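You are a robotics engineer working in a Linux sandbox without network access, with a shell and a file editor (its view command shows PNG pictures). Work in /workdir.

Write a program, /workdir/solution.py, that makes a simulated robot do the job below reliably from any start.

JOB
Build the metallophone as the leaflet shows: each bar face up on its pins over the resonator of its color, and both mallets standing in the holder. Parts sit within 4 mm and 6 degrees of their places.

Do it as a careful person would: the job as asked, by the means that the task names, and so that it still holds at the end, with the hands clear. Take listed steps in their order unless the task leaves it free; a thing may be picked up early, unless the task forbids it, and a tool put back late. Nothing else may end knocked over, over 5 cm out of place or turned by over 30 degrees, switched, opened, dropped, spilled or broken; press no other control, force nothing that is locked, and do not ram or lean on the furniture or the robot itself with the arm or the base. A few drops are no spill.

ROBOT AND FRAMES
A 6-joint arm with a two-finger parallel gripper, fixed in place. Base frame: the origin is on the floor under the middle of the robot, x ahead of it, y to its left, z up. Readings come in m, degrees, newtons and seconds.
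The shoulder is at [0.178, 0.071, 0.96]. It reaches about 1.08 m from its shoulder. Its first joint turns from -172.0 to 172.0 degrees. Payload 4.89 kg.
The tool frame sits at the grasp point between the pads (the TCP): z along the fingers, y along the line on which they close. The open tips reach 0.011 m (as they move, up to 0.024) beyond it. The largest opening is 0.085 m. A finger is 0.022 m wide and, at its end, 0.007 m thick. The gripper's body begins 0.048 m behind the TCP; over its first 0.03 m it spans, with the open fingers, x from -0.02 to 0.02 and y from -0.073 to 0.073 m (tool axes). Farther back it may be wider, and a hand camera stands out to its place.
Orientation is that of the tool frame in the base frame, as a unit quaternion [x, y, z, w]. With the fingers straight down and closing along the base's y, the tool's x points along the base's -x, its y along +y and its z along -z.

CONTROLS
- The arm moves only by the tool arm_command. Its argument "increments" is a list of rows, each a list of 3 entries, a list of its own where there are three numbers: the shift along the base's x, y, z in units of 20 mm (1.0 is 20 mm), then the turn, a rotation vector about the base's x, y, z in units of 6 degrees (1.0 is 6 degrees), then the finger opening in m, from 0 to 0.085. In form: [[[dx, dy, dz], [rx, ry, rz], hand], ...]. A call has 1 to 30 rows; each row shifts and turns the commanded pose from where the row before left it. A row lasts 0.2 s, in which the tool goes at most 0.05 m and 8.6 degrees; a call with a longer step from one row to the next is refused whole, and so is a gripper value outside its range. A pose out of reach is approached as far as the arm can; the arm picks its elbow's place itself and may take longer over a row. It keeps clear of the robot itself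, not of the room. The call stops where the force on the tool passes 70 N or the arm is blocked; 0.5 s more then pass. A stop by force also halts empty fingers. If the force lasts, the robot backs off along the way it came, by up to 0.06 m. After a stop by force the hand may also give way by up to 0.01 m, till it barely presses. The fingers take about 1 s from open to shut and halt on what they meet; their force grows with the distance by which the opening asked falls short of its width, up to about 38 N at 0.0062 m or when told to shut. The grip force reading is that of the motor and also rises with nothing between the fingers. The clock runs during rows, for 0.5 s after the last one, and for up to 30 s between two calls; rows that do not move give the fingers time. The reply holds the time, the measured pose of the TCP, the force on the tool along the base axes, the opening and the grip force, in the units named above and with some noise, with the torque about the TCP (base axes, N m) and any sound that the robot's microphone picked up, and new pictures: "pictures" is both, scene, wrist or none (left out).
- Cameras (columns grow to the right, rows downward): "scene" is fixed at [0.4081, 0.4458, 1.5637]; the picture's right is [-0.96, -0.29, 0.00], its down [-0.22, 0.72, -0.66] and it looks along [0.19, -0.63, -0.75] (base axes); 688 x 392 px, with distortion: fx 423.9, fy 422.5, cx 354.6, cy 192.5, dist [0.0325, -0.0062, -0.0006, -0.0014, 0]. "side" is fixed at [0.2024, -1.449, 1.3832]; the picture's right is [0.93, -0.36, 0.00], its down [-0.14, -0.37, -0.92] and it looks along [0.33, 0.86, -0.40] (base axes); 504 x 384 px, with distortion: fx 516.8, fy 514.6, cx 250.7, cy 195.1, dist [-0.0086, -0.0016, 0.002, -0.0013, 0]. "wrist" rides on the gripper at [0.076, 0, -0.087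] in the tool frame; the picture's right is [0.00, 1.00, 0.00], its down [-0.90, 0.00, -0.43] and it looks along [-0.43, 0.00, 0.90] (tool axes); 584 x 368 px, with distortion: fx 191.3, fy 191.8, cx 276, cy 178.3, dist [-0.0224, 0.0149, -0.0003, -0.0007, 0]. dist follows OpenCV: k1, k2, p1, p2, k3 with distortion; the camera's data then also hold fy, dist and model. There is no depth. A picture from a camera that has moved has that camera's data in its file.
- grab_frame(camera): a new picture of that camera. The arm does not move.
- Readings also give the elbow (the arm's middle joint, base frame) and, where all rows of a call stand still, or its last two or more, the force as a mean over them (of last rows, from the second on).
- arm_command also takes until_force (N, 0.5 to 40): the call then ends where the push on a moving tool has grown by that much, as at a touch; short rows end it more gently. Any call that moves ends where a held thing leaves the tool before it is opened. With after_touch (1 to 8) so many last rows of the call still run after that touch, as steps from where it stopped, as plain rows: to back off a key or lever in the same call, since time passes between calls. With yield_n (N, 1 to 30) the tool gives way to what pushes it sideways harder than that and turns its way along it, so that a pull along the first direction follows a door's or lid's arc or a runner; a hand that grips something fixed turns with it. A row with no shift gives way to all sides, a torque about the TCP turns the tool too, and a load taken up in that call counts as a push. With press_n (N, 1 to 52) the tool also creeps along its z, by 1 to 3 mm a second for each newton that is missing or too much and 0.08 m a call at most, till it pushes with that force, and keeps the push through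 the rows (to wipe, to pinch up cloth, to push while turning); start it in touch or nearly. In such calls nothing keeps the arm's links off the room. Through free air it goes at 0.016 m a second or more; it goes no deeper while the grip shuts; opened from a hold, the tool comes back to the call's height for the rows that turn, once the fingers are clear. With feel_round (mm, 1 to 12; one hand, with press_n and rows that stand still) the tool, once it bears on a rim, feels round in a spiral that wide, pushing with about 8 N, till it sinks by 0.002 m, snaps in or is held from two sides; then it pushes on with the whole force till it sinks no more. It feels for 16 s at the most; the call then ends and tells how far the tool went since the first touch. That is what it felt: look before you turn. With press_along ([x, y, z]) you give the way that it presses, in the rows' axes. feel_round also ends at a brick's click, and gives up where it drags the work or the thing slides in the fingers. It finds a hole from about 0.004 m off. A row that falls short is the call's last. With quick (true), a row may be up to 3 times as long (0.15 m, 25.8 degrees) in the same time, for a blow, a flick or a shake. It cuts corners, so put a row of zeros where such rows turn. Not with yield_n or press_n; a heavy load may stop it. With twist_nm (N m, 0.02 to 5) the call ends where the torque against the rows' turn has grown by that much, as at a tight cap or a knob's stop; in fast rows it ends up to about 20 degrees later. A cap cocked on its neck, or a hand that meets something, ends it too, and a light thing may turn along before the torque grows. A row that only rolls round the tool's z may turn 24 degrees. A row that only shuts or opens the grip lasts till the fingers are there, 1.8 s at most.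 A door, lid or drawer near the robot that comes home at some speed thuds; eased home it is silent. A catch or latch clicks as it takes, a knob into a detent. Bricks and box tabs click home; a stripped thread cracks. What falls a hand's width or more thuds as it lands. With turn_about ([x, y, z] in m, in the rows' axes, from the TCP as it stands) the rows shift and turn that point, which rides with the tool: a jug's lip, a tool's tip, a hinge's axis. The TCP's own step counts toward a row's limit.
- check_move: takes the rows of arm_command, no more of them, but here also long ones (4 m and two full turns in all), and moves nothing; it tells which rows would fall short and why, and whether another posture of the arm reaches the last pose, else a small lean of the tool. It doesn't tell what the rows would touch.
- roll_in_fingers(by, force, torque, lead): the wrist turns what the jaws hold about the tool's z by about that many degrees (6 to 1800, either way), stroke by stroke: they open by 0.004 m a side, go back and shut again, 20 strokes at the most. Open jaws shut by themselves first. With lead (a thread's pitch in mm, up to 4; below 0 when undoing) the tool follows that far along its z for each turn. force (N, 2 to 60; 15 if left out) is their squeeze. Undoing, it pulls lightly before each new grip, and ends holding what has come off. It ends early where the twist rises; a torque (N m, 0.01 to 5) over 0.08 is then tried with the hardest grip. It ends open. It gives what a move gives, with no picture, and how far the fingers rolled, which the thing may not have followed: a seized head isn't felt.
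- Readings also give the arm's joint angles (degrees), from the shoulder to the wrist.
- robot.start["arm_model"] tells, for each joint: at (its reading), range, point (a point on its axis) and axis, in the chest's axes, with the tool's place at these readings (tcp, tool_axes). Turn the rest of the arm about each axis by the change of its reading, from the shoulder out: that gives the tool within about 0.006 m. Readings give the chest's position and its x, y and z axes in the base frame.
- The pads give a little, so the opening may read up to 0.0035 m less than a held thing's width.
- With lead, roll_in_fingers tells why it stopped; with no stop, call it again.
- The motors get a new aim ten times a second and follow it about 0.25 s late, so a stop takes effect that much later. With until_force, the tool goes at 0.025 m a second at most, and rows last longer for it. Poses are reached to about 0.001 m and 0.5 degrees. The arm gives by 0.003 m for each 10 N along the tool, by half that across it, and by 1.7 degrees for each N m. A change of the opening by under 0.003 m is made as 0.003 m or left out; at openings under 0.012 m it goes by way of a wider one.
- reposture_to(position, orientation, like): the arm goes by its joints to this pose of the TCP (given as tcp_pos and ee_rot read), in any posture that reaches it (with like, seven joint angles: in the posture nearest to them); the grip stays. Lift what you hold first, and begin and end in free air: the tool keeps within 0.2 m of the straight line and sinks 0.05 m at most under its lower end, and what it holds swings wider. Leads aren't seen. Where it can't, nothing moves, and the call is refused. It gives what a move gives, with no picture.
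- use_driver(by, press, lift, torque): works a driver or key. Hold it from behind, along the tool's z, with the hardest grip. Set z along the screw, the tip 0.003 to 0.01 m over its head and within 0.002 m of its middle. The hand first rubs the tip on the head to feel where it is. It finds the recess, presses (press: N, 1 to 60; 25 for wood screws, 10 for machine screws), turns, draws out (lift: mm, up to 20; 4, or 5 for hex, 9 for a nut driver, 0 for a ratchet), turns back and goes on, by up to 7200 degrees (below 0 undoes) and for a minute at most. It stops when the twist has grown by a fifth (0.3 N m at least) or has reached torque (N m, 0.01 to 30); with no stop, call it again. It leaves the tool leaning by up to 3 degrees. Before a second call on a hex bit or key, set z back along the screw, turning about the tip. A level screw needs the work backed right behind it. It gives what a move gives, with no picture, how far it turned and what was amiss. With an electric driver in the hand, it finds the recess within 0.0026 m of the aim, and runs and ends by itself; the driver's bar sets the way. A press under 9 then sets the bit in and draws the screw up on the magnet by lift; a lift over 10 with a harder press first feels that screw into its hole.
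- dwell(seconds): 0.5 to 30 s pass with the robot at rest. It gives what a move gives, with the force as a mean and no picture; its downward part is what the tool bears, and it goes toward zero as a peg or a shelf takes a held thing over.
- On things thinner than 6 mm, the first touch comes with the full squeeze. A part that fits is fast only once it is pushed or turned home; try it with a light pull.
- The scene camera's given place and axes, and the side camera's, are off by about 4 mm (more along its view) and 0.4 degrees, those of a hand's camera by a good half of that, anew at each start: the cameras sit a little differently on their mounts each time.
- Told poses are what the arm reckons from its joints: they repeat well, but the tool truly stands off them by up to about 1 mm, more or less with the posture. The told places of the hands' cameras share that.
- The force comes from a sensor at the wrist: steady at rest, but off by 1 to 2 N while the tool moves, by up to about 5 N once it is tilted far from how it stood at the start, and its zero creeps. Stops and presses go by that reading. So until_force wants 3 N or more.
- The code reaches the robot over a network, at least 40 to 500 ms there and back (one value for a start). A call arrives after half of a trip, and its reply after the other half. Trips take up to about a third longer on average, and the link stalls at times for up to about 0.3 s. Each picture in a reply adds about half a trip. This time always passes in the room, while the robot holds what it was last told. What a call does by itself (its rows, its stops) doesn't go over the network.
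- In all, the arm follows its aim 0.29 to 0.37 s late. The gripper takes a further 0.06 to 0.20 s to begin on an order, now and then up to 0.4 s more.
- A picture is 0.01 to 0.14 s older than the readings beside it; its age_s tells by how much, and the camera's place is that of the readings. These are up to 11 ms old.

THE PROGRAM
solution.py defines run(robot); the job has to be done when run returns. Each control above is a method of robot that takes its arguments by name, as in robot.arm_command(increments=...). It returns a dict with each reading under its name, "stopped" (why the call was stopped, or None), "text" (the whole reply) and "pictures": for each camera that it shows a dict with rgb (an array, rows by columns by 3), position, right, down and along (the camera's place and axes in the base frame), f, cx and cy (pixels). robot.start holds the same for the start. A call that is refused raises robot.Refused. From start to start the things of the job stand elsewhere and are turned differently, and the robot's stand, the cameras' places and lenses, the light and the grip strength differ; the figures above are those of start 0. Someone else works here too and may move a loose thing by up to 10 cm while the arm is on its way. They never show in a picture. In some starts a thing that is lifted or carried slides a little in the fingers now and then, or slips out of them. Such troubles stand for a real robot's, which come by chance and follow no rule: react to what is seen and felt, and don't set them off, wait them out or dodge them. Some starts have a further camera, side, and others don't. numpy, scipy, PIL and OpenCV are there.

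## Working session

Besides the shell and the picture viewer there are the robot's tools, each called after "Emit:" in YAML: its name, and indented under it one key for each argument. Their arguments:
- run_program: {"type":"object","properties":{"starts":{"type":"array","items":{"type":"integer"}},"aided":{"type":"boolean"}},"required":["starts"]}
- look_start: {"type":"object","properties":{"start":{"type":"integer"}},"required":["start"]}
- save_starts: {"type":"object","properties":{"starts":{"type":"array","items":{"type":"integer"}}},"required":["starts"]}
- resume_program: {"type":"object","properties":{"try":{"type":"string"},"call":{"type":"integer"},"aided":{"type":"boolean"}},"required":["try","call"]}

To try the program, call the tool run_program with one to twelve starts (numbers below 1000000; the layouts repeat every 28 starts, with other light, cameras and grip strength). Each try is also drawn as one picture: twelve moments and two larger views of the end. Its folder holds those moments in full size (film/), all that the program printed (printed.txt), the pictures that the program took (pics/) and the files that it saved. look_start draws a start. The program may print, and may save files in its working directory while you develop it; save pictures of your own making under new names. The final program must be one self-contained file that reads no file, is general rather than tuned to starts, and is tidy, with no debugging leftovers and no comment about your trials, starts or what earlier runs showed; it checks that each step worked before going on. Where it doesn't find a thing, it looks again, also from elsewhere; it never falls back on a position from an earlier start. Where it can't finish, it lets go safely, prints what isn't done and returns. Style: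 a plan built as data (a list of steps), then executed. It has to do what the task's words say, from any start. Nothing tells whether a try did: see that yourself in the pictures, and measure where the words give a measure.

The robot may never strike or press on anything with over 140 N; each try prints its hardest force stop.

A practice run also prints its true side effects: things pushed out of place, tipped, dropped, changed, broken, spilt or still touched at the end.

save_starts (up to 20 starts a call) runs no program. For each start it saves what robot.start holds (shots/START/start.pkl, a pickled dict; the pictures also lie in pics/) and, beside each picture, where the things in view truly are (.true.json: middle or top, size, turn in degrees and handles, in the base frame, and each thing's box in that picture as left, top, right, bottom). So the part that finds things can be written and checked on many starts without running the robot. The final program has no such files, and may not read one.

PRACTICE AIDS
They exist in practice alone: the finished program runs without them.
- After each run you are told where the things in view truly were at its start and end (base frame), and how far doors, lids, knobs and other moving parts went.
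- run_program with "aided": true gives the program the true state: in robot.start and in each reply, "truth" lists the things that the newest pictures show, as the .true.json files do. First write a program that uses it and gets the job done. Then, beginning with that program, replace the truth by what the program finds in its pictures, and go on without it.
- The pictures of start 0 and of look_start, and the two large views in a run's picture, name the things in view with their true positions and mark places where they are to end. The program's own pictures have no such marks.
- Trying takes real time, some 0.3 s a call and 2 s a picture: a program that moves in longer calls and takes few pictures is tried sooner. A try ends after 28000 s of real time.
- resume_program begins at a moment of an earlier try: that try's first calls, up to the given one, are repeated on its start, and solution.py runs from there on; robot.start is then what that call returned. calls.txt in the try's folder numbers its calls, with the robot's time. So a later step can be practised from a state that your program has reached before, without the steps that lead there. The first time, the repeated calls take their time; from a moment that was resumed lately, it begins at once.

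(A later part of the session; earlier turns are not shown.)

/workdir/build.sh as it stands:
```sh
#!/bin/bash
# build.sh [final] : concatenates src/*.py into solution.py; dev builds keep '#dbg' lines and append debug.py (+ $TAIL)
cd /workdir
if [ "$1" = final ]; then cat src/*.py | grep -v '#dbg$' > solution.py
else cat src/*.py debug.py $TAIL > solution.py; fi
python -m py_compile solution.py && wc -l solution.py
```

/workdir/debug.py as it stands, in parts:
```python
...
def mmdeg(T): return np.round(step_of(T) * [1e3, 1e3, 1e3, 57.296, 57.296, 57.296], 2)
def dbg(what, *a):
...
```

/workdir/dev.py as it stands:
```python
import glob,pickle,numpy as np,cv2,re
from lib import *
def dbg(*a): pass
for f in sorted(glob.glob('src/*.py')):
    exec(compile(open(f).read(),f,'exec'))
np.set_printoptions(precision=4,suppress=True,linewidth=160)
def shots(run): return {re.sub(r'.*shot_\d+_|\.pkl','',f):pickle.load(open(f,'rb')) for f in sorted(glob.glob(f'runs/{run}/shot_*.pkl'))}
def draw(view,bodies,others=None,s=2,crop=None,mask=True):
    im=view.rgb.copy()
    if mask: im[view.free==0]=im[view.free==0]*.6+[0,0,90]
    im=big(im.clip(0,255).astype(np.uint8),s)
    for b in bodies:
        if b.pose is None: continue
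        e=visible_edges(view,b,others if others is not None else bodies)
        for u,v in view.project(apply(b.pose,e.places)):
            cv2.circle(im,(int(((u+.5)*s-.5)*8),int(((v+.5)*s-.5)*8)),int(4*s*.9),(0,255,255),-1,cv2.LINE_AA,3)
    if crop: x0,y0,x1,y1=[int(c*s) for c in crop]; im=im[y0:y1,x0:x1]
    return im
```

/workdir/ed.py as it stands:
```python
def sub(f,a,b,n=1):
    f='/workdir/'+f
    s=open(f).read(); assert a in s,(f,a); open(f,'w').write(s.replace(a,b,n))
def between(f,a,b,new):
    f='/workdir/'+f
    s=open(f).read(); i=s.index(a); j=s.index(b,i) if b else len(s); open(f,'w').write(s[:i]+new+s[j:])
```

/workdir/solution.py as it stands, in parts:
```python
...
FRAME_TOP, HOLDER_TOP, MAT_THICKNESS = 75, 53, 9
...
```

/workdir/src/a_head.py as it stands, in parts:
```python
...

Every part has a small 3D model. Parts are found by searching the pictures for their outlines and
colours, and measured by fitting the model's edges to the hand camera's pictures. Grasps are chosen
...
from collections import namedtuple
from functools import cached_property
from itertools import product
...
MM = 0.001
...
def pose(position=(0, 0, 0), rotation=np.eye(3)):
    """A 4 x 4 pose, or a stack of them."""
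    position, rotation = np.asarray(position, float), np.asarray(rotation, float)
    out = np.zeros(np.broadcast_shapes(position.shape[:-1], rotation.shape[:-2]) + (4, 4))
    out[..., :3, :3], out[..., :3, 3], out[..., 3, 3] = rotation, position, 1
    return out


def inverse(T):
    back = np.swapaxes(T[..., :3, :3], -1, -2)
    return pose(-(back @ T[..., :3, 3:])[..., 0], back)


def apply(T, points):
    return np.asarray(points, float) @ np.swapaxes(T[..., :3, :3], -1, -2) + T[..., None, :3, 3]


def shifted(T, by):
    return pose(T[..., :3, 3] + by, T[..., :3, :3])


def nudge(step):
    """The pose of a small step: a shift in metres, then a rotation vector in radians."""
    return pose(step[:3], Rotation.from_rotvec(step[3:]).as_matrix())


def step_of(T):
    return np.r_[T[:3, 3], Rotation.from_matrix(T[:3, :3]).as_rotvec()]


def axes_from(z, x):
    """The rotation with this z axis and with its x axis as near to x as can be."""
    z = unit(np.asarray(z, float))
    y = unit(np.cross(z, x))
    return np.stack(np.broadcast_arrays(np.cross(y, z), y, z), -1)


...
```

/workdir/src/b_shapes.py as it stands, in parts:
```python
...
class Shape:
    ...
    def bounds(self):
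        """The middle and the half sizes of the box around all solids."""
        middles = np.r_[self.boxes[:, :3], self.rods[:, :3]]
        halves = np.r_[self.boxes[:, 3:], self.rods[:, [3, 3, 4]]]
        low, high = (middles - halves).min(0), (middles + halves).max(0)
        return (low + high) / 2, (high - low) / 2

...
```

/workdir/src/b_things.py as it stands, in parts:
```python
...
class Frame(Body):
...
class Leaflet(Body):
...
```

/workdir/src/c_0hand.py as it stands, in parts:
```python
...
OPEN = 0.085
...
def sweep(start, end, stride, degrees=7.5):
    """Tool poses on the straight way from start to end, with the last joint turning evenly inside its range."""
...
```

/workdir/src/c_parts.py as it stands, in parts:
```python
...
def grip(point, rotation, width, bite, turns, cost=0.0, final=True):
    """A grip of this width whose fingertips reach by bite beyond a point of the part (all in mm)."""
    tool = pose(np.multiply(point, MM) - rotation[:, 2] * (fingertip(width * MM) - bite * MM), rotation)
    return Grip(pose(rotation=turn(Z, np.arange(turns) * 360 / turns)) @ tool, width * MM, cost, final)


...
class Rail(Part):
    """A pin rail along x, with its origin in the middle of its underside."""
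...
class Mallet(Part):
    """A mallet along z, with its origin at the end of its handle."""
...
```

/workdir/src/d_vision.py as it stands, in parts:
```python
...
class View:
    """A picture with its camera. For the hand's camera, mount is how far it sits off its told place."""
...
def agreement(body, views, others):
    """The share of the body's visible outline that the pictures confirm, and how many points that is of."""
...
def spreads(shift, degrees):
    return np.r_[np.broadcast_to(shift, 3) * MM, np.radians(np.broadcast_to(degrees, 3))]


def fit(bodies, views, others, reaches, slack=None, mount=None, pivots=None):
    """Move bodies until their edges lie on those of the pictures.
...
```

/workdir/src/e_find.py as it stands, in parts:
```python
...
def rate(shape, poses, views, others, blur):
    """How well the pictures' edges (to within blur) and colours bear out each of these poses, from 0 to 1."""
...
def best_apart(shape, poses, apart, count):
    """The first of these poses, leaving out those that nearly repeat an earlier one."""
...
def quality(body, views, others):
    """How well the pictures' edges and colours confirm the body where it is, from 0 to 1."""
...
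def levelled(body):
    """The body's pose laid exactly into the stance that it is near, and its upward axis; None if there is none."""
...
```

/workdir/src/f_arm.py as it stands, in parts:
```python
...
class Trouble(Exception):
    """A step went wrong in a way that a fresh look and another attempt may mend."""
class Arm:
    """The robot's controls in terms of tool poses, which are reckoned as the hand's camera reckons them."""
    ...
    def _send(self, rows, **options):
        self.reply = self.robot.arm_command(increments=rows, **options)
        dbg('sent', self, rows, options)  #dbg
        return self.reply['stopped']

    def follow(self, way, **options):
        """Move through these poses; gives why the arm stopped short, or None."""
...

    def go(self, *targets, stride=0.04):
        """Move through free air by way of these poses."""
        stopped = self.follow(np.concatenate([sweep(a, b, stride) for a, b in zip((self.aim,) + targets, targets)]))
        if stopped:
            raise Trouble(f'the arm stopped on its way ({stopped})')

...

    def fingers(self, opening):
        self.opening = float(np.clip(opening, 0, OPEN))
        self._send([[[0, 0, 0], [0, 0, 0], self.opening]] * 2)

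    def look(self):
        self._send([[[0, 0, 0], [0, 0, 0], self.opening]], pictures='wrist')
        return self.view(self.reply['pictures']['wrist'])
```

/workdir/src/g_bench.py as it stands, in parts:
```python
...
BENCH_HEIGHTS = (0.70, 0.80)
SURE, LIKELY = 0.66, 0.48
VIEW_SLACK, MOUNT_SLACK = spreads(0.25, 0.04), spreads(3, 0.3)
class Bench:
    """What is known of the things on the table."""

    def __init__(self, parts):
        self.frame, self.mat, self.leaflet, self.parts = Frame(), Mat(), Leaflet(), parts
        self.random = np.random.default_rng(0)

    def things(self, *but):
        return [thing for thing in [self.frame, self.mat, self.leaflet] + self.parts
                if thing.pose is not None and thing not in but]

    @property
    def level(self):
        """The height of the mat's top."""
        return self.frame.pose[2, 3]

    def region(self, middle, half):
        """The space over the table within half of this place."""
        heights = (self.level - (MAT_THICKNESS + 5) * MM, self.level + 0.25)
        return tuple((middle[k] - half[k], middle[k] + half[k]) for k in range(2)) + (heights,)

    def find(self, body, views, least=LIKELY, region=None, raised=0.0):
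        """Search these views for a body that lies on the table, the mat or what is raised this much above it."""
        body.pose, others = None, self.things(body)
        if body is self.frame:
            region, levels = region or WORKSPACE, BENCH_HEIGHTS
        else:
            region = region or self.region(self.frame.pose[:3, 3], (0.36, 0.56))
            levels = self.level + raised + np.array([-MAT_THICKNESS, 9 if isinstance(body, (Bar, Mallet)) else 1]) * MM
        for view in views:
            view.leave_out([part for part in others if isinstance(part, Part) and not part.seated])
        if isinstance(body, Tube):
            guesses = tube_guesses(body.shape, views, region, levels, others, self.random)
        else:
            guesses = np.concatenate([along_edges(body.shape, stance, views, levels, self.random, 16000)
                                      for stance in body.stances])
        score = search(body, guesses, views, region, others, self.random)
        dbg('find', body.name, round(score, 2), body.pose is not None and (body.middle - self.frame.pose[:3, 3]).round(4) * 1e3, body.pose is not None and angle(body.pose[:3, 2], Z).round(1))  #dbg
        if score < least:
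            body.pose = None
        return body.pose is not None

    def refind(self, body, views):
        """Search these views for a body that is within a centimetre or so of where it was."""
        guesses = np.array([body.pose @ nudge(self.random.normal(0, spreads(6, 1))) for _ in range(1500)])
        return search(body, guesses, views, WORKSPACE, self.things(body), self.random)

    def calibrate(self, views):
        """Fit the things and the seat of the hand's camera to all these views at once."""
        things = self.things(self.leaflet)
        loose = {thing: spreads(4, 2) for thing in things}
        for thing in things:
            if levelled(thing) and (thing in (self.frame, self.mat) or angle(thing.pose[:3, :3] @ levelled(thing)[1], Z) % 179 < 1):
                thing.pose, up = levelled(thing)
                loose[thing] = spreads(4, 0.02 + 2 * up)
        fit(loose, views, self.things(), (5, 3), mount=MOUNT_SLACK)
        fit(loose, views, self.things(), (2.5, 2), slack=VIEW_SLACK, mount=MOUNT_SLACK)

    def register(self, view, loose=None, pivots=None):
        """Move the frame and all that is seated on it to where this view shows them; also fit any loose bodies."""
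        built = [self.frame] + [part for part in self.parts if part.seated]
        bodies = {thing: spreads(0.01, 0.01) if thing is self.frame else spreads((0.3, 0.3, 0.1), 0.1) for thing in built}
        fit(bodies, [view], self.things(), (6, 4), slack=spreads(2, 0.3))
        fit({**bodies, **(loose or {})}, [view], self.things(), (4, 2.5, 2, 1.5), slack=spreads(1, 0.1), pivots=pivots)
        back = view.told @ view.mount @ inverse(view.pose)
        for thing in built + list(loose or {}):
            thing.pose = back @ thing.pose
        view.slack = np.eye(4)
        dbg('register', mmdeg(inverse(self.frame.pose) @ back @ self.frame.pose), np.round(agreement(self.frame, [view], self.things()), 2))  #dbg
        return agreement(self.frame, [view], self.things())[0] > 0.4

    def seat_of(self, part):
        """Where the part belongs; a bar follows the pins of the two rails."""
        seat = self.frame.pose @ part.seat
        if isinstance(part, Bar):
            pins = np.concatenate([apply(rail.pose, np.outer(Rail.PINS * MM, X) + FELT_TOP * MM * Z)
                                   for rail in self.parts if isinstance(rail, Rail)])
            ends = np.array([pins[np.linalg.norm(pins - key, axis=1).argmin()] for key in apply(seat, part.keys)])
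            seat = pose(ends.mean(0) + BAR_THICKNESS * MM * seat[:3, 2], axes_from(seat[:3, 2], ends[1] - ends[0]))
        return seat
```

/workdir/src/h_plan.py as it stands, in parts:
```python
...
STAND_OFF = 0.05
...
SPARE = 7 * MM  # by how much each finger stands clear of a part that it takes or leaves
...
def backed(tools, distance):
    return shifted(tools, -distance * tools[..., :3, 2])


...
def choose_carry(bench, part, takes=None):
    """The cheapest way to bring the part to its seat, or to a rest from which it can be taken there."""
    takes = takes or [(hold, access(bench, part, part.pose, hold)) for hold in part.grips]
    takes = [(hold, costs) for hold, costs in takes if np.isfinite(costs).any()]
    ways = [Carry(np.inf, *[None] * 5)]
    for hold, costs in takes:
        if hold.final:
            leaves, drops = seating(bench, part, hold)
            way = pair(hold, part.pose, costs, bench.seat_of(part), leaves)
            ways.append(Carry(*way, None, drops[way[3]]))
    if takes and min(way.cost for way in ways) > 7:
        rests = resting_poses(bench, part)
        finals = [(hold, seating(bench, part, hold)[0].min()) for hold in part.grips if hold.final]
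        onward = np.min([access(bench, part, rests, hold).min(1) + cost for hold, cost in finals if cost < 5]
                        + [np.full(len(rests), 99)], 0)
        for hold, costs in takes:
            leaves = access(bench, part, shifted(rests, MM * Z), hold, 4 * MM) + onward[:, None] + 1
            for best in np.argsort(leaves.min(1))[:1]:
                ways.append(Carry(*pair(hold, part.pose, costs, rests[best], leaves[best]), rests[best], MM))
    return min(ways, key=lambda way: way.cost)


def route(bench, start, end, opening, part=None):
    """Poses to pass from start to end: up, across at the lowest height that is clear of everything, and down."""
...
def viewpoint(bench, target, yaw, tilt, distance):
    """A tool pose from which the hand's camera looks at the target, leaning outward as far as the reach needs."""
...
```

View /workdir/v/a.png

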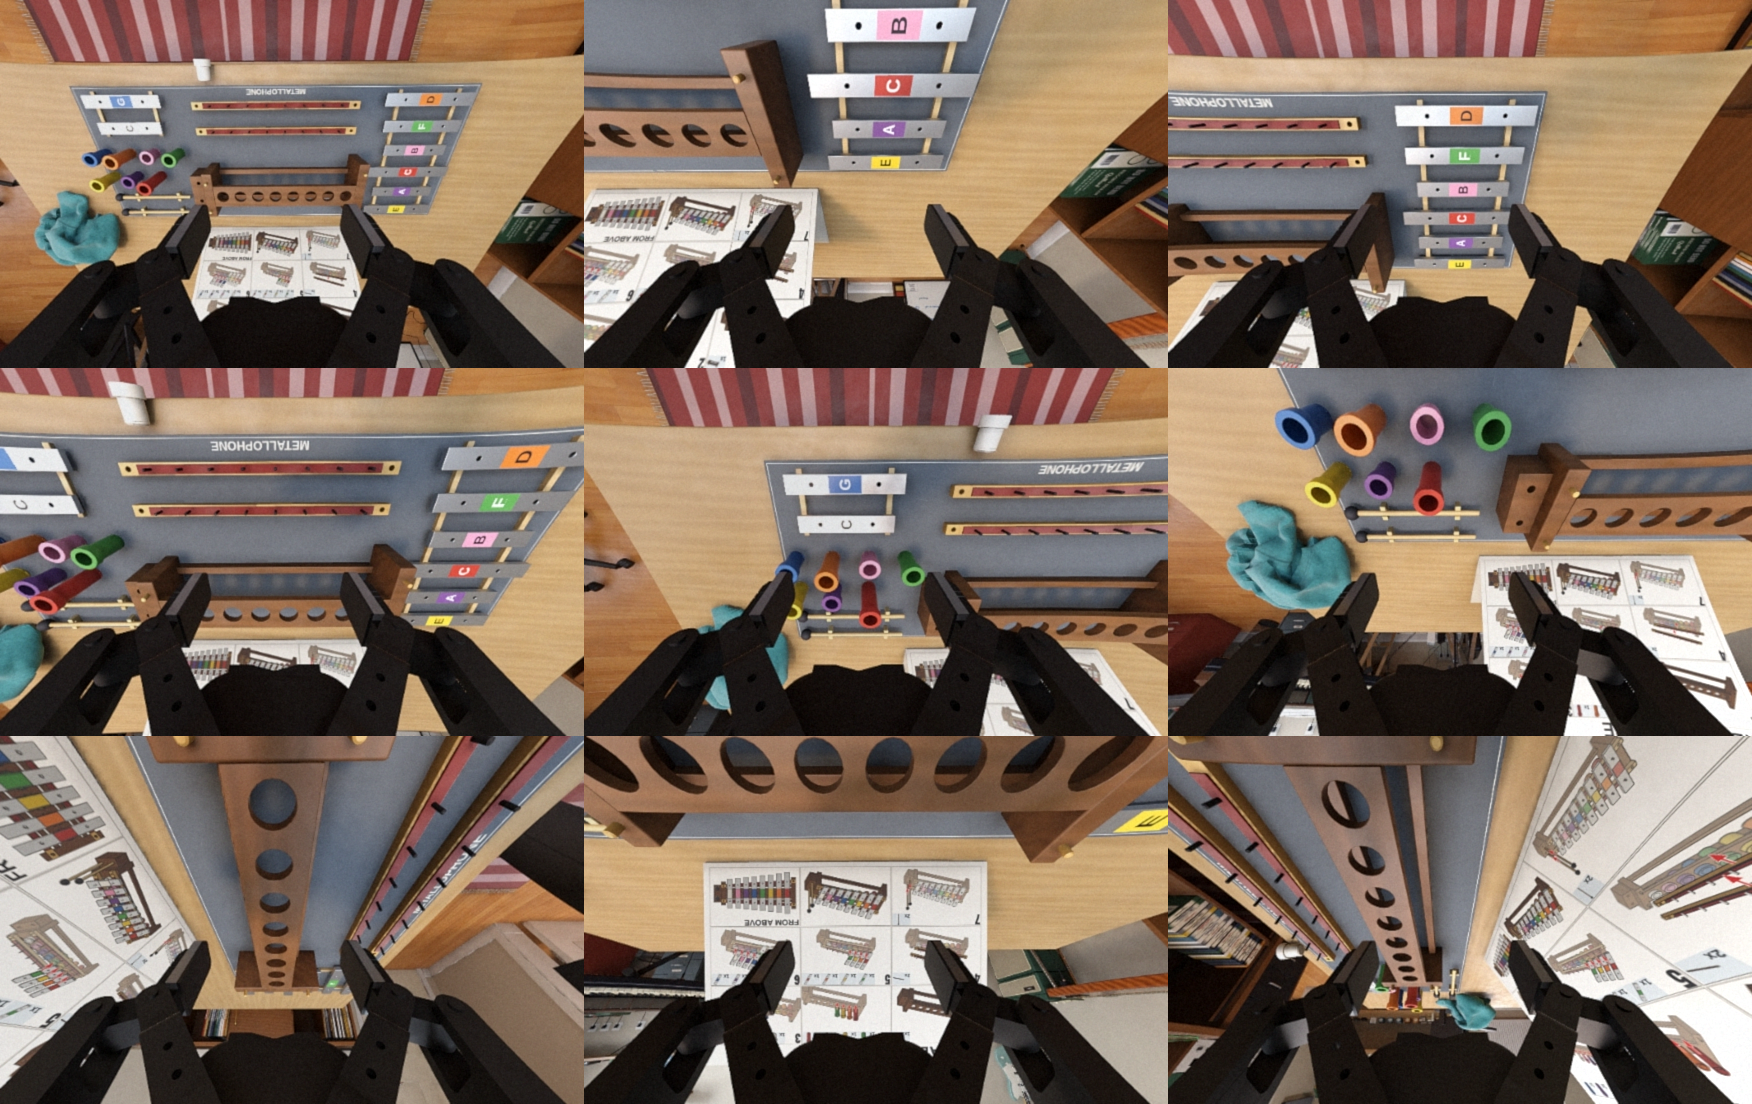

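```bash
cd /workdir && cat > /tmp/e1.py <<'EOF'
from ed import *
sub('src/a_head.py', '''    """The pose of a small step: a shift in metres, then a rotation vector in radians."""
    return pose(step[:3], Rotation.from_rotvec(step[3:]).as_matrix())
''', '''    """The pose of a small step: a shift in metres, then a rotation vector in radians."""
    return pose(step[..., :3], Rotation.from_rotvec(step[..., 3:]).as_matrix())
''')
between('src/f_arm.py', '    def go(self', '    def fingers', '''    def go(self, *targets):
        """Move through free air by way of these poses, pausing at each so that no corner is cut."""
        legs = [sweep(a, b, 0.035) for a, b in zip((self.aim,) + targets, targets) if not np.allclose(a, b)]
        stopped = self.follow([tool for leg in legs for tool in [*leg, leg[-1]]][:-1])
        if stopped:
            raise Trouble(f'the arm stopped on its way ({stopped})')

    def feel(self, *legs, force=5.0):
        """Move slowly along legs, each a pose and a length of step; gives whether a touch ended the move early."""
        starts = [self.aim] + [target for target, _ in legs]
        way = np.concatenate([sweep(start, *leg) for start, leg in zip(starts, legs)])
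        return self.follow(way, until_force=force) is not None

    def feel_round(self):
        """Press down lightly, and circle until what is held sinks in."""
        self._send([[[0, 0, 0], [0, 0, 0], self.opening]] * 2, press_n=8, press_along=[0, 0, -1], feel_round=3)
        self.aim = self.pose

''')
between('src/g_bench.py', '    def __init__(self, parts)', '    def region', '''    def __init__(self, parts):
        self.frame, self.mat, self.leaflet, self.parts = Frame(), Mat(), Leaflet(), parts
        self.level = None  # the height of the mat's top
        self.random = np.random.default_rng(0)

    def things(self, *but):
        return [thing for thing in [self.frame, self.mat, self.leaflet] + self.parts
                if thing.pose is not None and thing not in but]

    @property
    def built(self):
        return [self.frame] + [part for part in self.parts if part.seated]

    @property
    def missing(self):
        return [part for part in self.parts if part.pose is None]

''')
sub('src/g_bench.py', '''            body.pose = None
        return body.pose is not None
''', '''            body.pose = None
        elif body is self.frame:
            self.level = body.pose[2, 3]
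        return body.pose is not None

    def find_missing(self, views, region=None, raised=0.0):
        """Search for the missing parts; the clear finds come first, as they rule out false ones."""
        for least in (SURE, SURE, (SURE + LIKELY) / 2, LIKELY):
            for part in sorted(self.missing, key=lambda part: [Bar, Rail, Mallet, Tube].index(type(part))):
                self.find(part, views, least, region, raised)
''')
sub('src/g_bench.py', "guesses = np.array([body.pose @ nudge(self.random.normal(0, spreads(6, 1))) for _ in range(1500)])", "guesses = body.pose @ nudge(self.random.normal(0, spreads(6, 1), (1500, 6)))")
between('src/g_bench.py', '    def register', '    def seat_of', '''    def measure(self, part, view):
        """Correct the pose of a loose part from a close view; gives whether the view shows it there."""
        before, others, trials = part.pose, self.things(), []
        fit({part: spreads(1.5, 4)}, [view], others, (6, 4, 2.5, 2))
        trials.append((quality(part, [view], others), part.pose))
        if levelled(part):
            up = levelled(part)[1]
            part.pose = shifted(levelled(part)[0], (apply(before, [part.shape.bounds[0]])[0] - part.middle) * Z)
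            fit({part: spreads(5 - 4.5 * up, 0.02 + 8 * up)}, [view], others, (4, 2.5, 2))
            trials.append((1.05 * quality(part, [view], others), part.pose))
        score, part.pose = max(trials, key=lambda trial: trial[0])
        dbg('measure', part.name, np.round([t[0] for t in trials], 2), mmdeg(inverse(before) @ part.pose))  #dbg
        return score > LIKELY

    def forget_moved(self, views):
        """Forget the loose parts that these views should show but do not."""
        for part in self.things(self.mat, self.leaflet, *self.built):
            before, others = part.pose, self.things()
            if agreement(part, views, others)[1] > 20:
                fit({part: spreads(2, 2)}, views, others, (3, 2))
                score = quality(part, views, others)
                part.pose = before if score > UNLIKELY else None
                dbg('check', part.name, round(score, 2)) if score < 0.45 else 0  #dbg

    def register(self, view, loose=None, pivots=None):
        """Move the frame and all that is seated on it to where this view shows them, and fit any loose bodies.

        Gives whether the view confirms the frame.
        """
        upright = pose(np.r_[self.frame.pose[:2, 3], self.level], axes_from(Z, self.frame.pose[:3, 0]))
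        self.move_built(upright @ inverse(self.frame.pose))
        bodies = {thing: spreads(0.01, 0.01) if thing is self.frame else spreads(0.2, 0.05) for thing in self.built}
        fit(bodies, [view], self.things(), (6, 4), slack=spreads(1.5, 0.2))
        for body in loose or {}:
            body.pose = view.pose @ inverse(view.told @ view.mount) @ body.pose
        fit({**bodies, **(loose or {})}, [view], self.things(), (4, 2.5, 2, 1.5), slack=spreads(1, 0.1), pivots=pivots)
        back = view.told @ view.mount @ inverse(view.pose)
        self.move_built(back, *(loose or {}))
        view.slack = np.eye(4)
        dbg('register', mmdeg(inverse(upright) @ self.frame.pose), np.round(agreement(self.frame, [view], self.things()), 2))  #dbg
        return agreement(self.frame, [view], self.things())[0] > UNLIKELY

    def move_built(self, motion, *more):
        for thing in self.built + list(more):
            thing.pose = motion @ thing.pose

''')
sub('src/g_bench.py', "SURE, LIKELY = 0.66, 0.48", "SURE, LIKELY, UNLIKELY = 0.66, 0.48, 0.27")
sub('src/g_bench.py', '''        fit(loose, views, self.things(), (2.5, 2), slack=VIEW_SLACK, mount=MOUNT_SLACK)
''', '''        fit(loose, views, self.things(), (2.5, 2), slack=VIEW_SLACK, mount=MOUNT_SLACK)
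        self.level = self.frame.pose[2, 3]
        dbg('calibrated', mmdeg(views[0].mount), self.frame.pose[:3, 3])  #dbg
''')
open('/workdir/src/g_bench.py','a').write('''    def miss(self, part):
        """How far the part's keys are from their places, whichever way round it lies."""
        gaps = apply(part.pose, part.keys)[:, None] - apply(self.seat_of(part), part.keys)
        return np.linalg.norm(gaps, axis=2).min(1).max()


''')
s=open('/workdir/src/g_bench.py').read().replace('        return seat\n\n\n    def miss','        return seat\n\n    def miss'); open('/workdir/src/g_bench.py','w').write(s)
EOF
python - < /tmp/e1.py
cat > src/i_job.py <<'EOF'
# ---------------------------------------------------------------- the job

# Looks of the hand's camera: the point looked at (mm), the tool's yaw and tilt, and the distance (mm).
# Overviews are given in the base frame, the others from the instrument's frame or from a part.
OVERVIEWS = [((720, y, 750), 0, 0, 450) for y in (-150, 100, -400)]
SURVEY = [((-150, -350, 0), 0, 0, 250), ((10, -350, 0), 0, 20, 250), ((-170, -20, 0), 0, 25, 250),
          ((-150, 310, 0), 0, 0, 250), ((20, 310, 0), 0, 15, 250), ((0, 300, 0), 90, 20, 230),
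          ((0, 60, 75), 90, 30, 200), ((110, -20, 0), 150, 0, 270), ((40, -340, 0), 150, 0, 250),
          ((-150, 0, 0), -90, 15, 230), ((0, -60, 75), -90, 25, 200)]
AROUND = [((0, 0, 0), -60, 10, 250), ((0, 0, 0), 0, 25, 250), ((0, 0, 0), 70, 10, 250), ((0, 0, 0), 140, 0, 250)]
INSPECTION = [((0, 80, 90), 0, 20, 200), ((0, -80, 90), 0, 20, 230), ((0, -200, 90), 60, 45, 260)]
ATTEMPTS = 6
SEATED = 2.5 * MM
IN_HAND = spreads((1.5, 0.5, 1.0), (0.5, 2, 0.3))  # how far a part may sit off in the fingers, in the tool's axes


class Builder:
    """The steps of the job. While a part is held, hold is the grip on it and in_hand its pose in the tool's frame."""

    def __init__(self, robot, parts):
        self.arm, self.bench = Arm(robot), Bench(parts)
        self.room_views = [View(picture) for name, picture in robot.start['pictures'].items() if name != 'wrist']
        self.hold = self.in_hand = None

    def travel(self, target, part=None):
        self.arm.go(*route(self.bench, self.arm.aim, target, self.arm.width, part))

    def looks(self, origin, places):
        views = []
        for point, yaw, tilt, distance in places:
            tool = viewpoint(self.bench, origin + np.multiply(point, MM), yaw, tilt, distance * MM)
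            if tool is not None:
                self.arm.opening = OPEN
                self.travel(tool)
                views.append(self.arm.look())
        return views

    # ---- finding

    def survey(self):
        """Find the frame, what stands around it and the parts, and learn how the hand's camera sits."""
        bench, views = self.bench, [self.arm.look()]
        for point, yaw, tilt, distance in OVERVIEWS:
            self.arm.go(viewpoint(bench, np.multiply(point, MM), yaw, tilt, distance * MM))
            views.append(self.arm.look())
            if all(thing.pose is not None or bench.find(thing, views + self.room_views, 0.4)
                   for thing in (bench.frame, bench.leaflet, bench.mat)):
                break
        else:
            raise Trouble('the frame, its mat and the leaflet were not all found')
        views += self.looks(bench.frame.pose[:3, 3], SURVEY)
        if bench.refind(bench.frame, views) < LIKELY:
            raise Trouble('the frame is not where it was first seen')
        bench.calibrate(views)
        bench.refind(bench.leaflet, views)
        bench.find_missing(views)
        bench.calibrate(views)

    def relocate(self, place):
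        """Find the missing parts: first around this place, then all over the table, from new sides each time."""
        bench = self.bench
        place = np.r_[place[:2], bench.level]
        views = self.looks(place, AROUND)
        bench.forget_moved(views)
        bench.find_missing(views, bench.region(place, (0.17, 0.17)))
        if bench.missing:
            views += self.looks(bench.frame.pose[:3, 3] + bench.random.uniform(-0.03, 0.03) * (X + Y), SURVEY)
            bench.forget_moved(views)
            for raised in (0, 0.02, FRAME_TOP * MM, (FRAME_TOP + 20) * MM):
                bench.find_missing(views, raised=raised)

    # ---- handling

    def take(self, part):
        """Look at the part from close by, grip it and check the grip; gives the planned carry."""
        arm, bench = self.arm, self.bench
        for _ in range(3):
            carry = choose_carry(bench, part)
            if carry.grip is None:
                raise Trouble('no grip on it is in reach and clear of the other things')
            dbg('carry', part.name, round(carry.cost, 2), carry.take, carry.leave, carry.rest is not None, carry.drop, mmdeg(carry.grip.tools[0]))  #dbg
            planned = part.pose @ carry.grip.tools[carry.take]
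            arm.opening = carry.grip.width + 2 * SPARE
            self.travel(backed(planned, STAND_OFF))
            view = arm.look()
            if not bench.measure(part, view):
                raise Trouble('it is not where it was')
            bench.forget_moved([view])
            if bench.missing:
                raise Trouble('something near it has been moved')
            tool = part.pose @ carry.grip.tools[carry.take]
            if np.all(np.abs(step_of(inverse(planned) @ tool)) < spreads(4, 5)):
                break
        arm.feel((backed(tool, 0.04), 5 * MM), (backed(tool, 6 * MM), 5 * MM), (tool, 2 * MM))
        if np.linalg.norm(arm.pose[:3, 3] - tool[:3, 3]) > 3 * MM:
            raise Trouble('the fingers met something on their way to it')
        arm.fingers(0)
        self.hold = carry.grip
        off = step_of(inverse(arm.pose) @ tool) * [1, 0, 1, 0, 1, 0]
        self.in_hand = nudge(off) @ inverse(carry.grip.tools[carry.take])
        self.check_grip()
        return carry

    def check_grip(self):
        if not -4.5 * MM < self.arm.width - self.hold.width < 2.5 * MM or self.arm.width < 0.8 * MM:
            self.hold = None
            raise Trouble('the fingers do not hold it as they should')

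    def watch(self, part):
        """Measure how the held part sits in the fingers and where the frame stands; gives whether it has slid."""
        arm, bench, before = self.arm, self.bench, self.in_hand
        view = arm.look()
        self.check_grip()
        expected, pivots, trials = view.tool @ before, {part: inverse(before)}, []
        guesses = view.tool @ nudge(bench.random.normal(0, spreads((5, 0.3, 5), (0.5, 7, 0.5)), (3000, 6))) @ before
        guesses = best_apart(part.shape, guesses[np.argsort(-rate(part.shape, guesses, [view], [], 1.5 * MM))[:60]], 2 * MM, 5)
        for part.pose in [expected, *guesses]:
            fit({part: IN_HAND}, [view], bench.things(), (4, 2.5, 2), pivots=pivots)
            trials.append((quality(part, [view], bench.things()) * (1 if trials else 1.15), part.pose))
        score, part.pose = max(trials, key=lambda trial: trial[0])
        if not bench.register(view, {part: IN_HAND}, pivots):
            raise Trouble('the frame is not where it was')
        self.in_hand = inverse(view.tool) @ part.pose
        slide = step_of(self.in_hand @ inverse(before))
        dbg('watch', np.round([t[0] for t in trials], 2), mmdeg(nudge(slide)), 'keys', ((apply(part.pose, part.keys) - apply(bench.seat_of(part), part.keys)) * 1e3).round(2).tolist())  #dbg
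        if score < UNLIKELY:
            raise Trouble('it cannot be made out in the fingers')
        return np.any(np.abs(slide) > spreads(2.5, 3))

    def bring(self, part, goal, carry):
        """Carry the held part to a goal pose, in the way round that the carry has chosen."""
        part.pose = self.arm.aim @ self.in_hand
        self.in_hand = self.in_hand @ carry.grip.tools[carry.take] @ inverse(carry.grip.tools[carry.leave])
        self.travel(goal @ inverse(self.in_hand), part)
        part.pose = self.arm.pose @ self.in_hand

    def replan(self, part, final=True):
        """The best carry for the part as it now sits in the fingers."""
        turns = self.hold.tools @ inverse(self.hold.tools[0])
        hold = Grip(turns @ inverse(self.in_hand), self.hold.width, 0, final and self.hold.final)
        part.pose = self.arm.pose @ self.in_hand
        return choose_carry(self.bench, part, [(hold, np.r_[0, np.full(len(turns) - 1, np.inf)])])

    def insert(self, part, drop):
        """Lower the held part into its seat until it is at most drop above it; gives whether it went in."""
        arm, bench = self.arm, self.bench

        def tool(height):
            return shifted(bench.seat_of(part), height * Z) @ inverse(self.in_hand)

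        def height():
            return np.mean(apply(arm.pose @ self.in_hand, part.keys) - apply(bench.seat_of(part), part.keys), 0)[2]

        def aimed(level):
            """The aim that brings the keys straight over their places, given how the hand is really turned."""
            gap = np.mean(apply(bench.seat_of(part), part.keys) - apply(arm.pose @ self.in_hand, part.keys), 0)
            return pose(arm.pose[:3, 3] + gap + level * Z, arm.aim[:3, :3])

        for attempt in range(4):
            arm.feel((tool(part.entry + 5 * MM), 5 * MM))
            if self.watch(part):
                return False
            touched = arm.feel((aimed(part.entry + 3 * MM), 1.5 * MM), (aimed(part.entry - 4 * MM), 1.5 * MM),
                               (aimed(drop), 4 * MM))
            dbg('insert', attempt, touched, round(height() * 1e3, 1), part.entry * 1e3, drop * 1e3, ((apply(arm.pose @ self.in_hand, part.keys) - apply(bench.seat_of(part), part.keys)) * 1e3).round(2).tolist())  #dbg
            self.check_grip()
            if touched and attempt and height() > drop + 3 * MM:
                arm.feel_round()
                dbg('felt', round(height() * 1e3, 1), arm.reply['text'][-400:])  #dbg
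                self.check_grip()
            if height() < max(drop + 3 * MM, min(part.longest_drop, part.entry - 8 * MM)):
                return True
            arm.go(shifted(arm.aim, (part.entry + 12 * MM - height()) * Z))
        raise Trouble('it does not go into its place')

    def release(self, part):
        arm = self.arm
        part.pose = arm.pose @ self.in_hand
        arm.fingers(self.hold.width + 8 * MM)
        self.hold = None
        arm.go(backed(arm.aim, STAND_OFF))

    def set_down(self, part, carry):
        """Lay the held part on the mat."""
        self.bring(part, shifted(carry.rest, 0.02 * Z), carry)
        self.check_grip()
        self.arm.feel((shifted(self.arm.aim, -0.015 * Z), 4 * MM), (shifted(self.arm.aim, -0.02 * Z), 1.5 * MM), force=4)
        self.release(part)

    def deliver(self, part, carry):
        """Put the held part into its seat, or down where it can be taken better; gives whether it is seated."""
        for _ in range(4):
            if carry.grip is None:
                break
            if carry.rest is not None:
                self.set_down(part, carry)
                return False
            self.bring(part, shifted(self.bench.seat_of(part), (part.entry + 0.025) * Z), carry)
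            if not self.watch(part) and self.insert(part, carry.drop):
                self.release(part)
                return self.verify(part, self.arm.look())
            carry = self.replan(part)
        raise Trouble('it keeps sliding in the fingers')

    def verify(self, part, view):
        """Check in this view that the part sits in its place."""
        bench = self.bench
        part.pose, part.seated = bench.seat_of(part), False
        bench.register(view, {part: spreads(0.7, 1)})
        score = quality(part, [view], bench.things())
        part.seated = score > LIKELY and bench.miss(part) < SEATED
        dbg('verify', part.name, round(score, 2), mmdeg(inverse(bench.seat_of(part)) @ part.pose), part.seated)  #dbg
        if not part.seated:
            raise Trouble('it does not sit in its place')
        return True

    def clear_hand(self, part):
        """Put down whatever is held, and lift the open hand clear."""
        arm = self.arm
        arm.aim = arm.pose
        if self.hold is not None and arm.width > 0.5 * self.hold.width:
            carry = self.replan(part, final=False)
            if carry.grip is not None:
                return self.set_down(part, carry)
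            arm.feel((shifted(arm.aim, (self.bench.level - arm.aim[2, 3]) * Z), 4 * MM))
        self.hold = None
        arm.fingers(max(arm.opening, arm.width + 8 * MM))
        arm.go(backed(arm.aim, 0.03))

    # ---- steps

    def install(self, part):
        """Bring one part to its place, looking and trying again where something goes wrong."""
        bench, place, problem = self.bench, self.bench.frame.pose[:3, 3], 'it was not found'
        for _ in range(ATTEMPTS):
            try:
                if bench.missing:
                    self.relocate(place)
                if part.pose is not None and self.deliver(part, self.take(part)):
                    return
            except Trouble as trouble:
                dbg('TROUBLE', part.name, trouble)  #dbg
                problem = str(trouble)
                if self.hold is not None or 'near it' not in problem:
                    self.clear_hand(part)
                    part.pose = None
                place = self.arm.pose[:3, 3]
        raise Trouble(problem)

    def inspect(self):
        """Look over the finished instrument."""
        bench = self.bench
        views = self.looks(bench.frame.pose[:3, 3], INSPECTION)
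        bench.calibrate(views)
        dbg('inspect', [(p.name, round(bench.miss(p) * 1e3, 1), round(quality(p, views, bench.things()), 2)) for p in bench.parts])  #dbg


def run(robot):
    parts = [*map(Tube, range(8)), Rail(1), Rail(-1), *map(Bar, range(8)), Mallet(1), Mallet(-1)]
    builder = Builder(robot, parts)
    plan = [('find the parts', builder.survey)]
    plan += [(f'fit the {part.name}', partial(builder.install, part)) for part in parts]
    plan += [('inspect the instrument', builder.inspect)]
    for number, (name, step) in enumerate(plan):
        dbg('STEP', name)  #dbg
        try:
            step()
        except (Trouble, robot.Refused) as trouble:
            print(f'Could not {name}: {trouble}. Not done: {", ".join(name for name, _ in plan[number:])}.')
            return
    print('The metallophone is built.')
EOF
sed -i 's/from functools import cached_property/from functools import cached_property, partial/' src/a_head.py
sed -i 's/if takes and min(way.cost for way in ways) > 7:/if takes and min(way.cost for way in ways) > 7:/' src/h_plan.py
TAIL= ./build.sh; cat v/f3_006.txt
```

```text
1502 solution.py
006_start13 t=54 n=20 F[0.9 0.3 0.2] m[ 1.1  2.3 -2.3] | near p q0.85 e0 t3 | white  q0.71 [-259. -166.    5.] t83 
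006_start14 t=64 n=25 F[0.2 0.5 2.3] m[-2.1  0.3  3.5] | leaflet LOST q0.37 | near p q0.78 e1 t4 | red re q0.71 e1 t41 | yellow q0.55 e2 t0 | white  q0.73 [ -36. -253.   18.] t0 
006_start19 t=58 n=22 F[0.3 1.7 0.5] m[ 1.5 -1.9 -2.2] | G bar q0.63 e2 t38 | white  q0.67 [ -22. -254.   18.] t0 
006_start18 t=84 n=31 F[-0.8 -1.  -1.1] m[ 0.3  0.6 -4.5] | D bar q0.60 e0 t0 | white  q0.73 [130. -37.   5.] t77 
006_start22 t=56 n=20 F[-0.5 -0.2 -0.1] m[-1.4  0.1 -4.9] | green  q0.73 e1 t51 | white  q0.77 [ -22. -254.   18.] t0 
006_start25 t=58 n=21 F[-1.3  0.2  2.1] m[0.1 0.4 3.3] | leafle q0.65 [260. -26. 115.] t58 | near p q0.90 e1 t90 | yellow q0.78 e1 t46 | white  q0.82 [ -15. -432.   18.] t0 
006_start27 t=52 n=20 F[ 0.6  1.  -0.5] m[-0.5 -1.  -3.2] | A bar q0.76 e1 t4 | white  q0.76 [ -22. -254.   18.] t0 
006_start28 t=56 n=20 F[1.4 0.5 0.8] m[2.  0.1 1.8] | white  q0.72 [ 135. -121.   10.] t59 
006_start29 t=56 n=20 F[-0.8 -0.6  1.1] m[1.2 1.2 0.4] | mat q0.88 [-59. -24.  -5.] t0 | G bar q0.81 e1 t31 | white  q0.78 [ -22. -254.   18.] t0 
006_start38 t=56 n=21 F[-1.3  0.4  0.7] m[1.2 1.3 0.7] | mat q0.77 [-59. -68.  -5.] t0 | leafle q0.68 [257. -18. 117.] t60 | near p q0.68 e1 t16 | white  q0.78 [-137. -244.   18.] t0 
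```

```bash
cd /workdir && wc -l src/*.py solution.py && cat v/f3_006.txt | tail -3 && ps aux | grep f3.py | head -3
```

```text
    74 src/a_head.py
   128 src/b_shapes.py
    88 src/b_things.py
    95 src/c_0hand.py
   117 src/c_parts.py
   228 src/d_vision.py
   145 src/e_find.py
    76 src/f_arm.py
   142 src/g_bench.py
   119 src/h_plan.py
   271 src/i_job.py
  1502 solution.py
  2985 total
006_start38 t=56 n=21 F[-1.3  0.4  0.7] m[1.2 1.3 0.7] | mat q0.77 [-59. -68.  -5.] t0 | leafle q0.68 [257. -18. 117.] t60 | near p q0.68 e1 t16 | white  q0.78 [-137. -244.   18.] t0 
006_start4 t=64 n=22 F[ 0.8 -0.1 -0.9] m[-1.1  1.3  1.3] | mat q0.85 [-59. -66.  -6.] t0 | pink r q0.70 e1 t57 | white  q0.79 [ -22. -254.   18.] t0 
006_start48 t=58 n=21 F[-1.6 -1.1 -1.4] m[ 1.1 -0.1 -1.4] | white  q0.67 [ 135. -126.   10.] t60 
agent     2593  0.0  0.0   4320  2664 ?        S    01:38   0:00 grep f3.py
```

Emit:
run_program:
  starts: [3]

```text
start 3: the program ran to its end; ended at 478 s after 172 calls; force stops 0; side effects: none; picture: runs/008_start3/film.png
truly, at the start (base frame, m): pin rail middle [0.66, -0.12, 0.765], turned -90.0 degrees; pin rail middle [0.715, -0.12, 0.765], turned -90.0 degrees; low c tone bar middle [0.818, 0.21, 0.76], turned -90.0 degrees; red resonator middle [0.828, -0.416, 0.788], turned -90.0 degrees; d tone bar middle [0.65, 0.21, 0.76], turned -90.0 degrees; orange resonator middle [0.768, -0.476, 0.784], turned -90.0 degrees; e tone bar middle [0.93, 0.21, 0.76], turned -90.0 degrees; yellow resonator middle [0.828, -0.536, 0.78], turned -90.0 degrees; f tone bar middle [0.706, 0.21, 0.76], turned -90.0 degrees; green resonator middle [0.768, -0.356, 0.778], turned -90.0 degrees; g tone bar middle [0.65, -0.45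, 0.76], turned -90.0 degrees; blue resonator middle [0.768, -0.536, 0.775], turned -90.0 degrees; a tone bar middle [0.874, 0.21, 0.76], turned -90.0 degrees; purple resonator middle [0.828, -0.476, 0.772], turned -90.0 degrees; b tone bar middle [0.762, 0.21, 0.76], turned -90.0 degrees; pink resonator middle [0.768, -0.416, 0.769], turned -90.0 degrees
truly, at the end (base frame, m): pin rail middle [0.66, -0.12, 0.765], turned -90.0 degrees; pin rail middle [0.715, -0.12, 0.765], turned -90.0 degrees; low c tone bar middle [0.818, 0.21, 0.76], turned -90.0 degrees; red resonator middle [0.847, 0.038, 0.798], turned -68.0 degrees; d tone bar middle [0.65, 0.21, 0.76], turned -90.0 degrees; orange resonator middle [0.848, -0.002, 0.802], turned -55.0 degrees; e tone bar middle [0.93, 0.21, 0.76], turned -90.0 degrees; yellow resonator middle [0.847, -0.041, 0.806], turned -143.0 degrees; f tone bar middle [0.706, 0.21, 0.76], turned -90.0 degrees; green resonator middle [0.768, -0.356, 0.778], turned -90.0 degrees; g tone bar middle [0.65, -0.45, 0.76], turned -90.0 degrees; blue resonator middle [0.768, -0.536, 0.775], turned -90.0 degrees; a tone bar middle [0.874, 0.21, 0.76], turned -90.0 degrees; purple resonator middle [0.828, -0.476, 0.772], turned -90.0 degrees; b tone bar middle [0.762, 0.21, 0.76], turned -90.0 degrees; pink resonator middle [0.768, -0.416, 0.769], turned -90.0 degrees
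Could not fit the yellow resonator: the arm stopped on its way (it fell short). Not done: fit the yellow resonator, fit the green resonator, fit the blue resonator, fit the purple resonator, fit the pink resonator, fit the white resonator, fit the far pin rail, fit the near pin rail, fit the low C bar, fit the D bar, fit the E bar, fit the F bar, fit the G bar, fit the A bar, fit the B bar, fit the high C bar, fit the far mallet, fit the near mallet, inspect the instrument.
```

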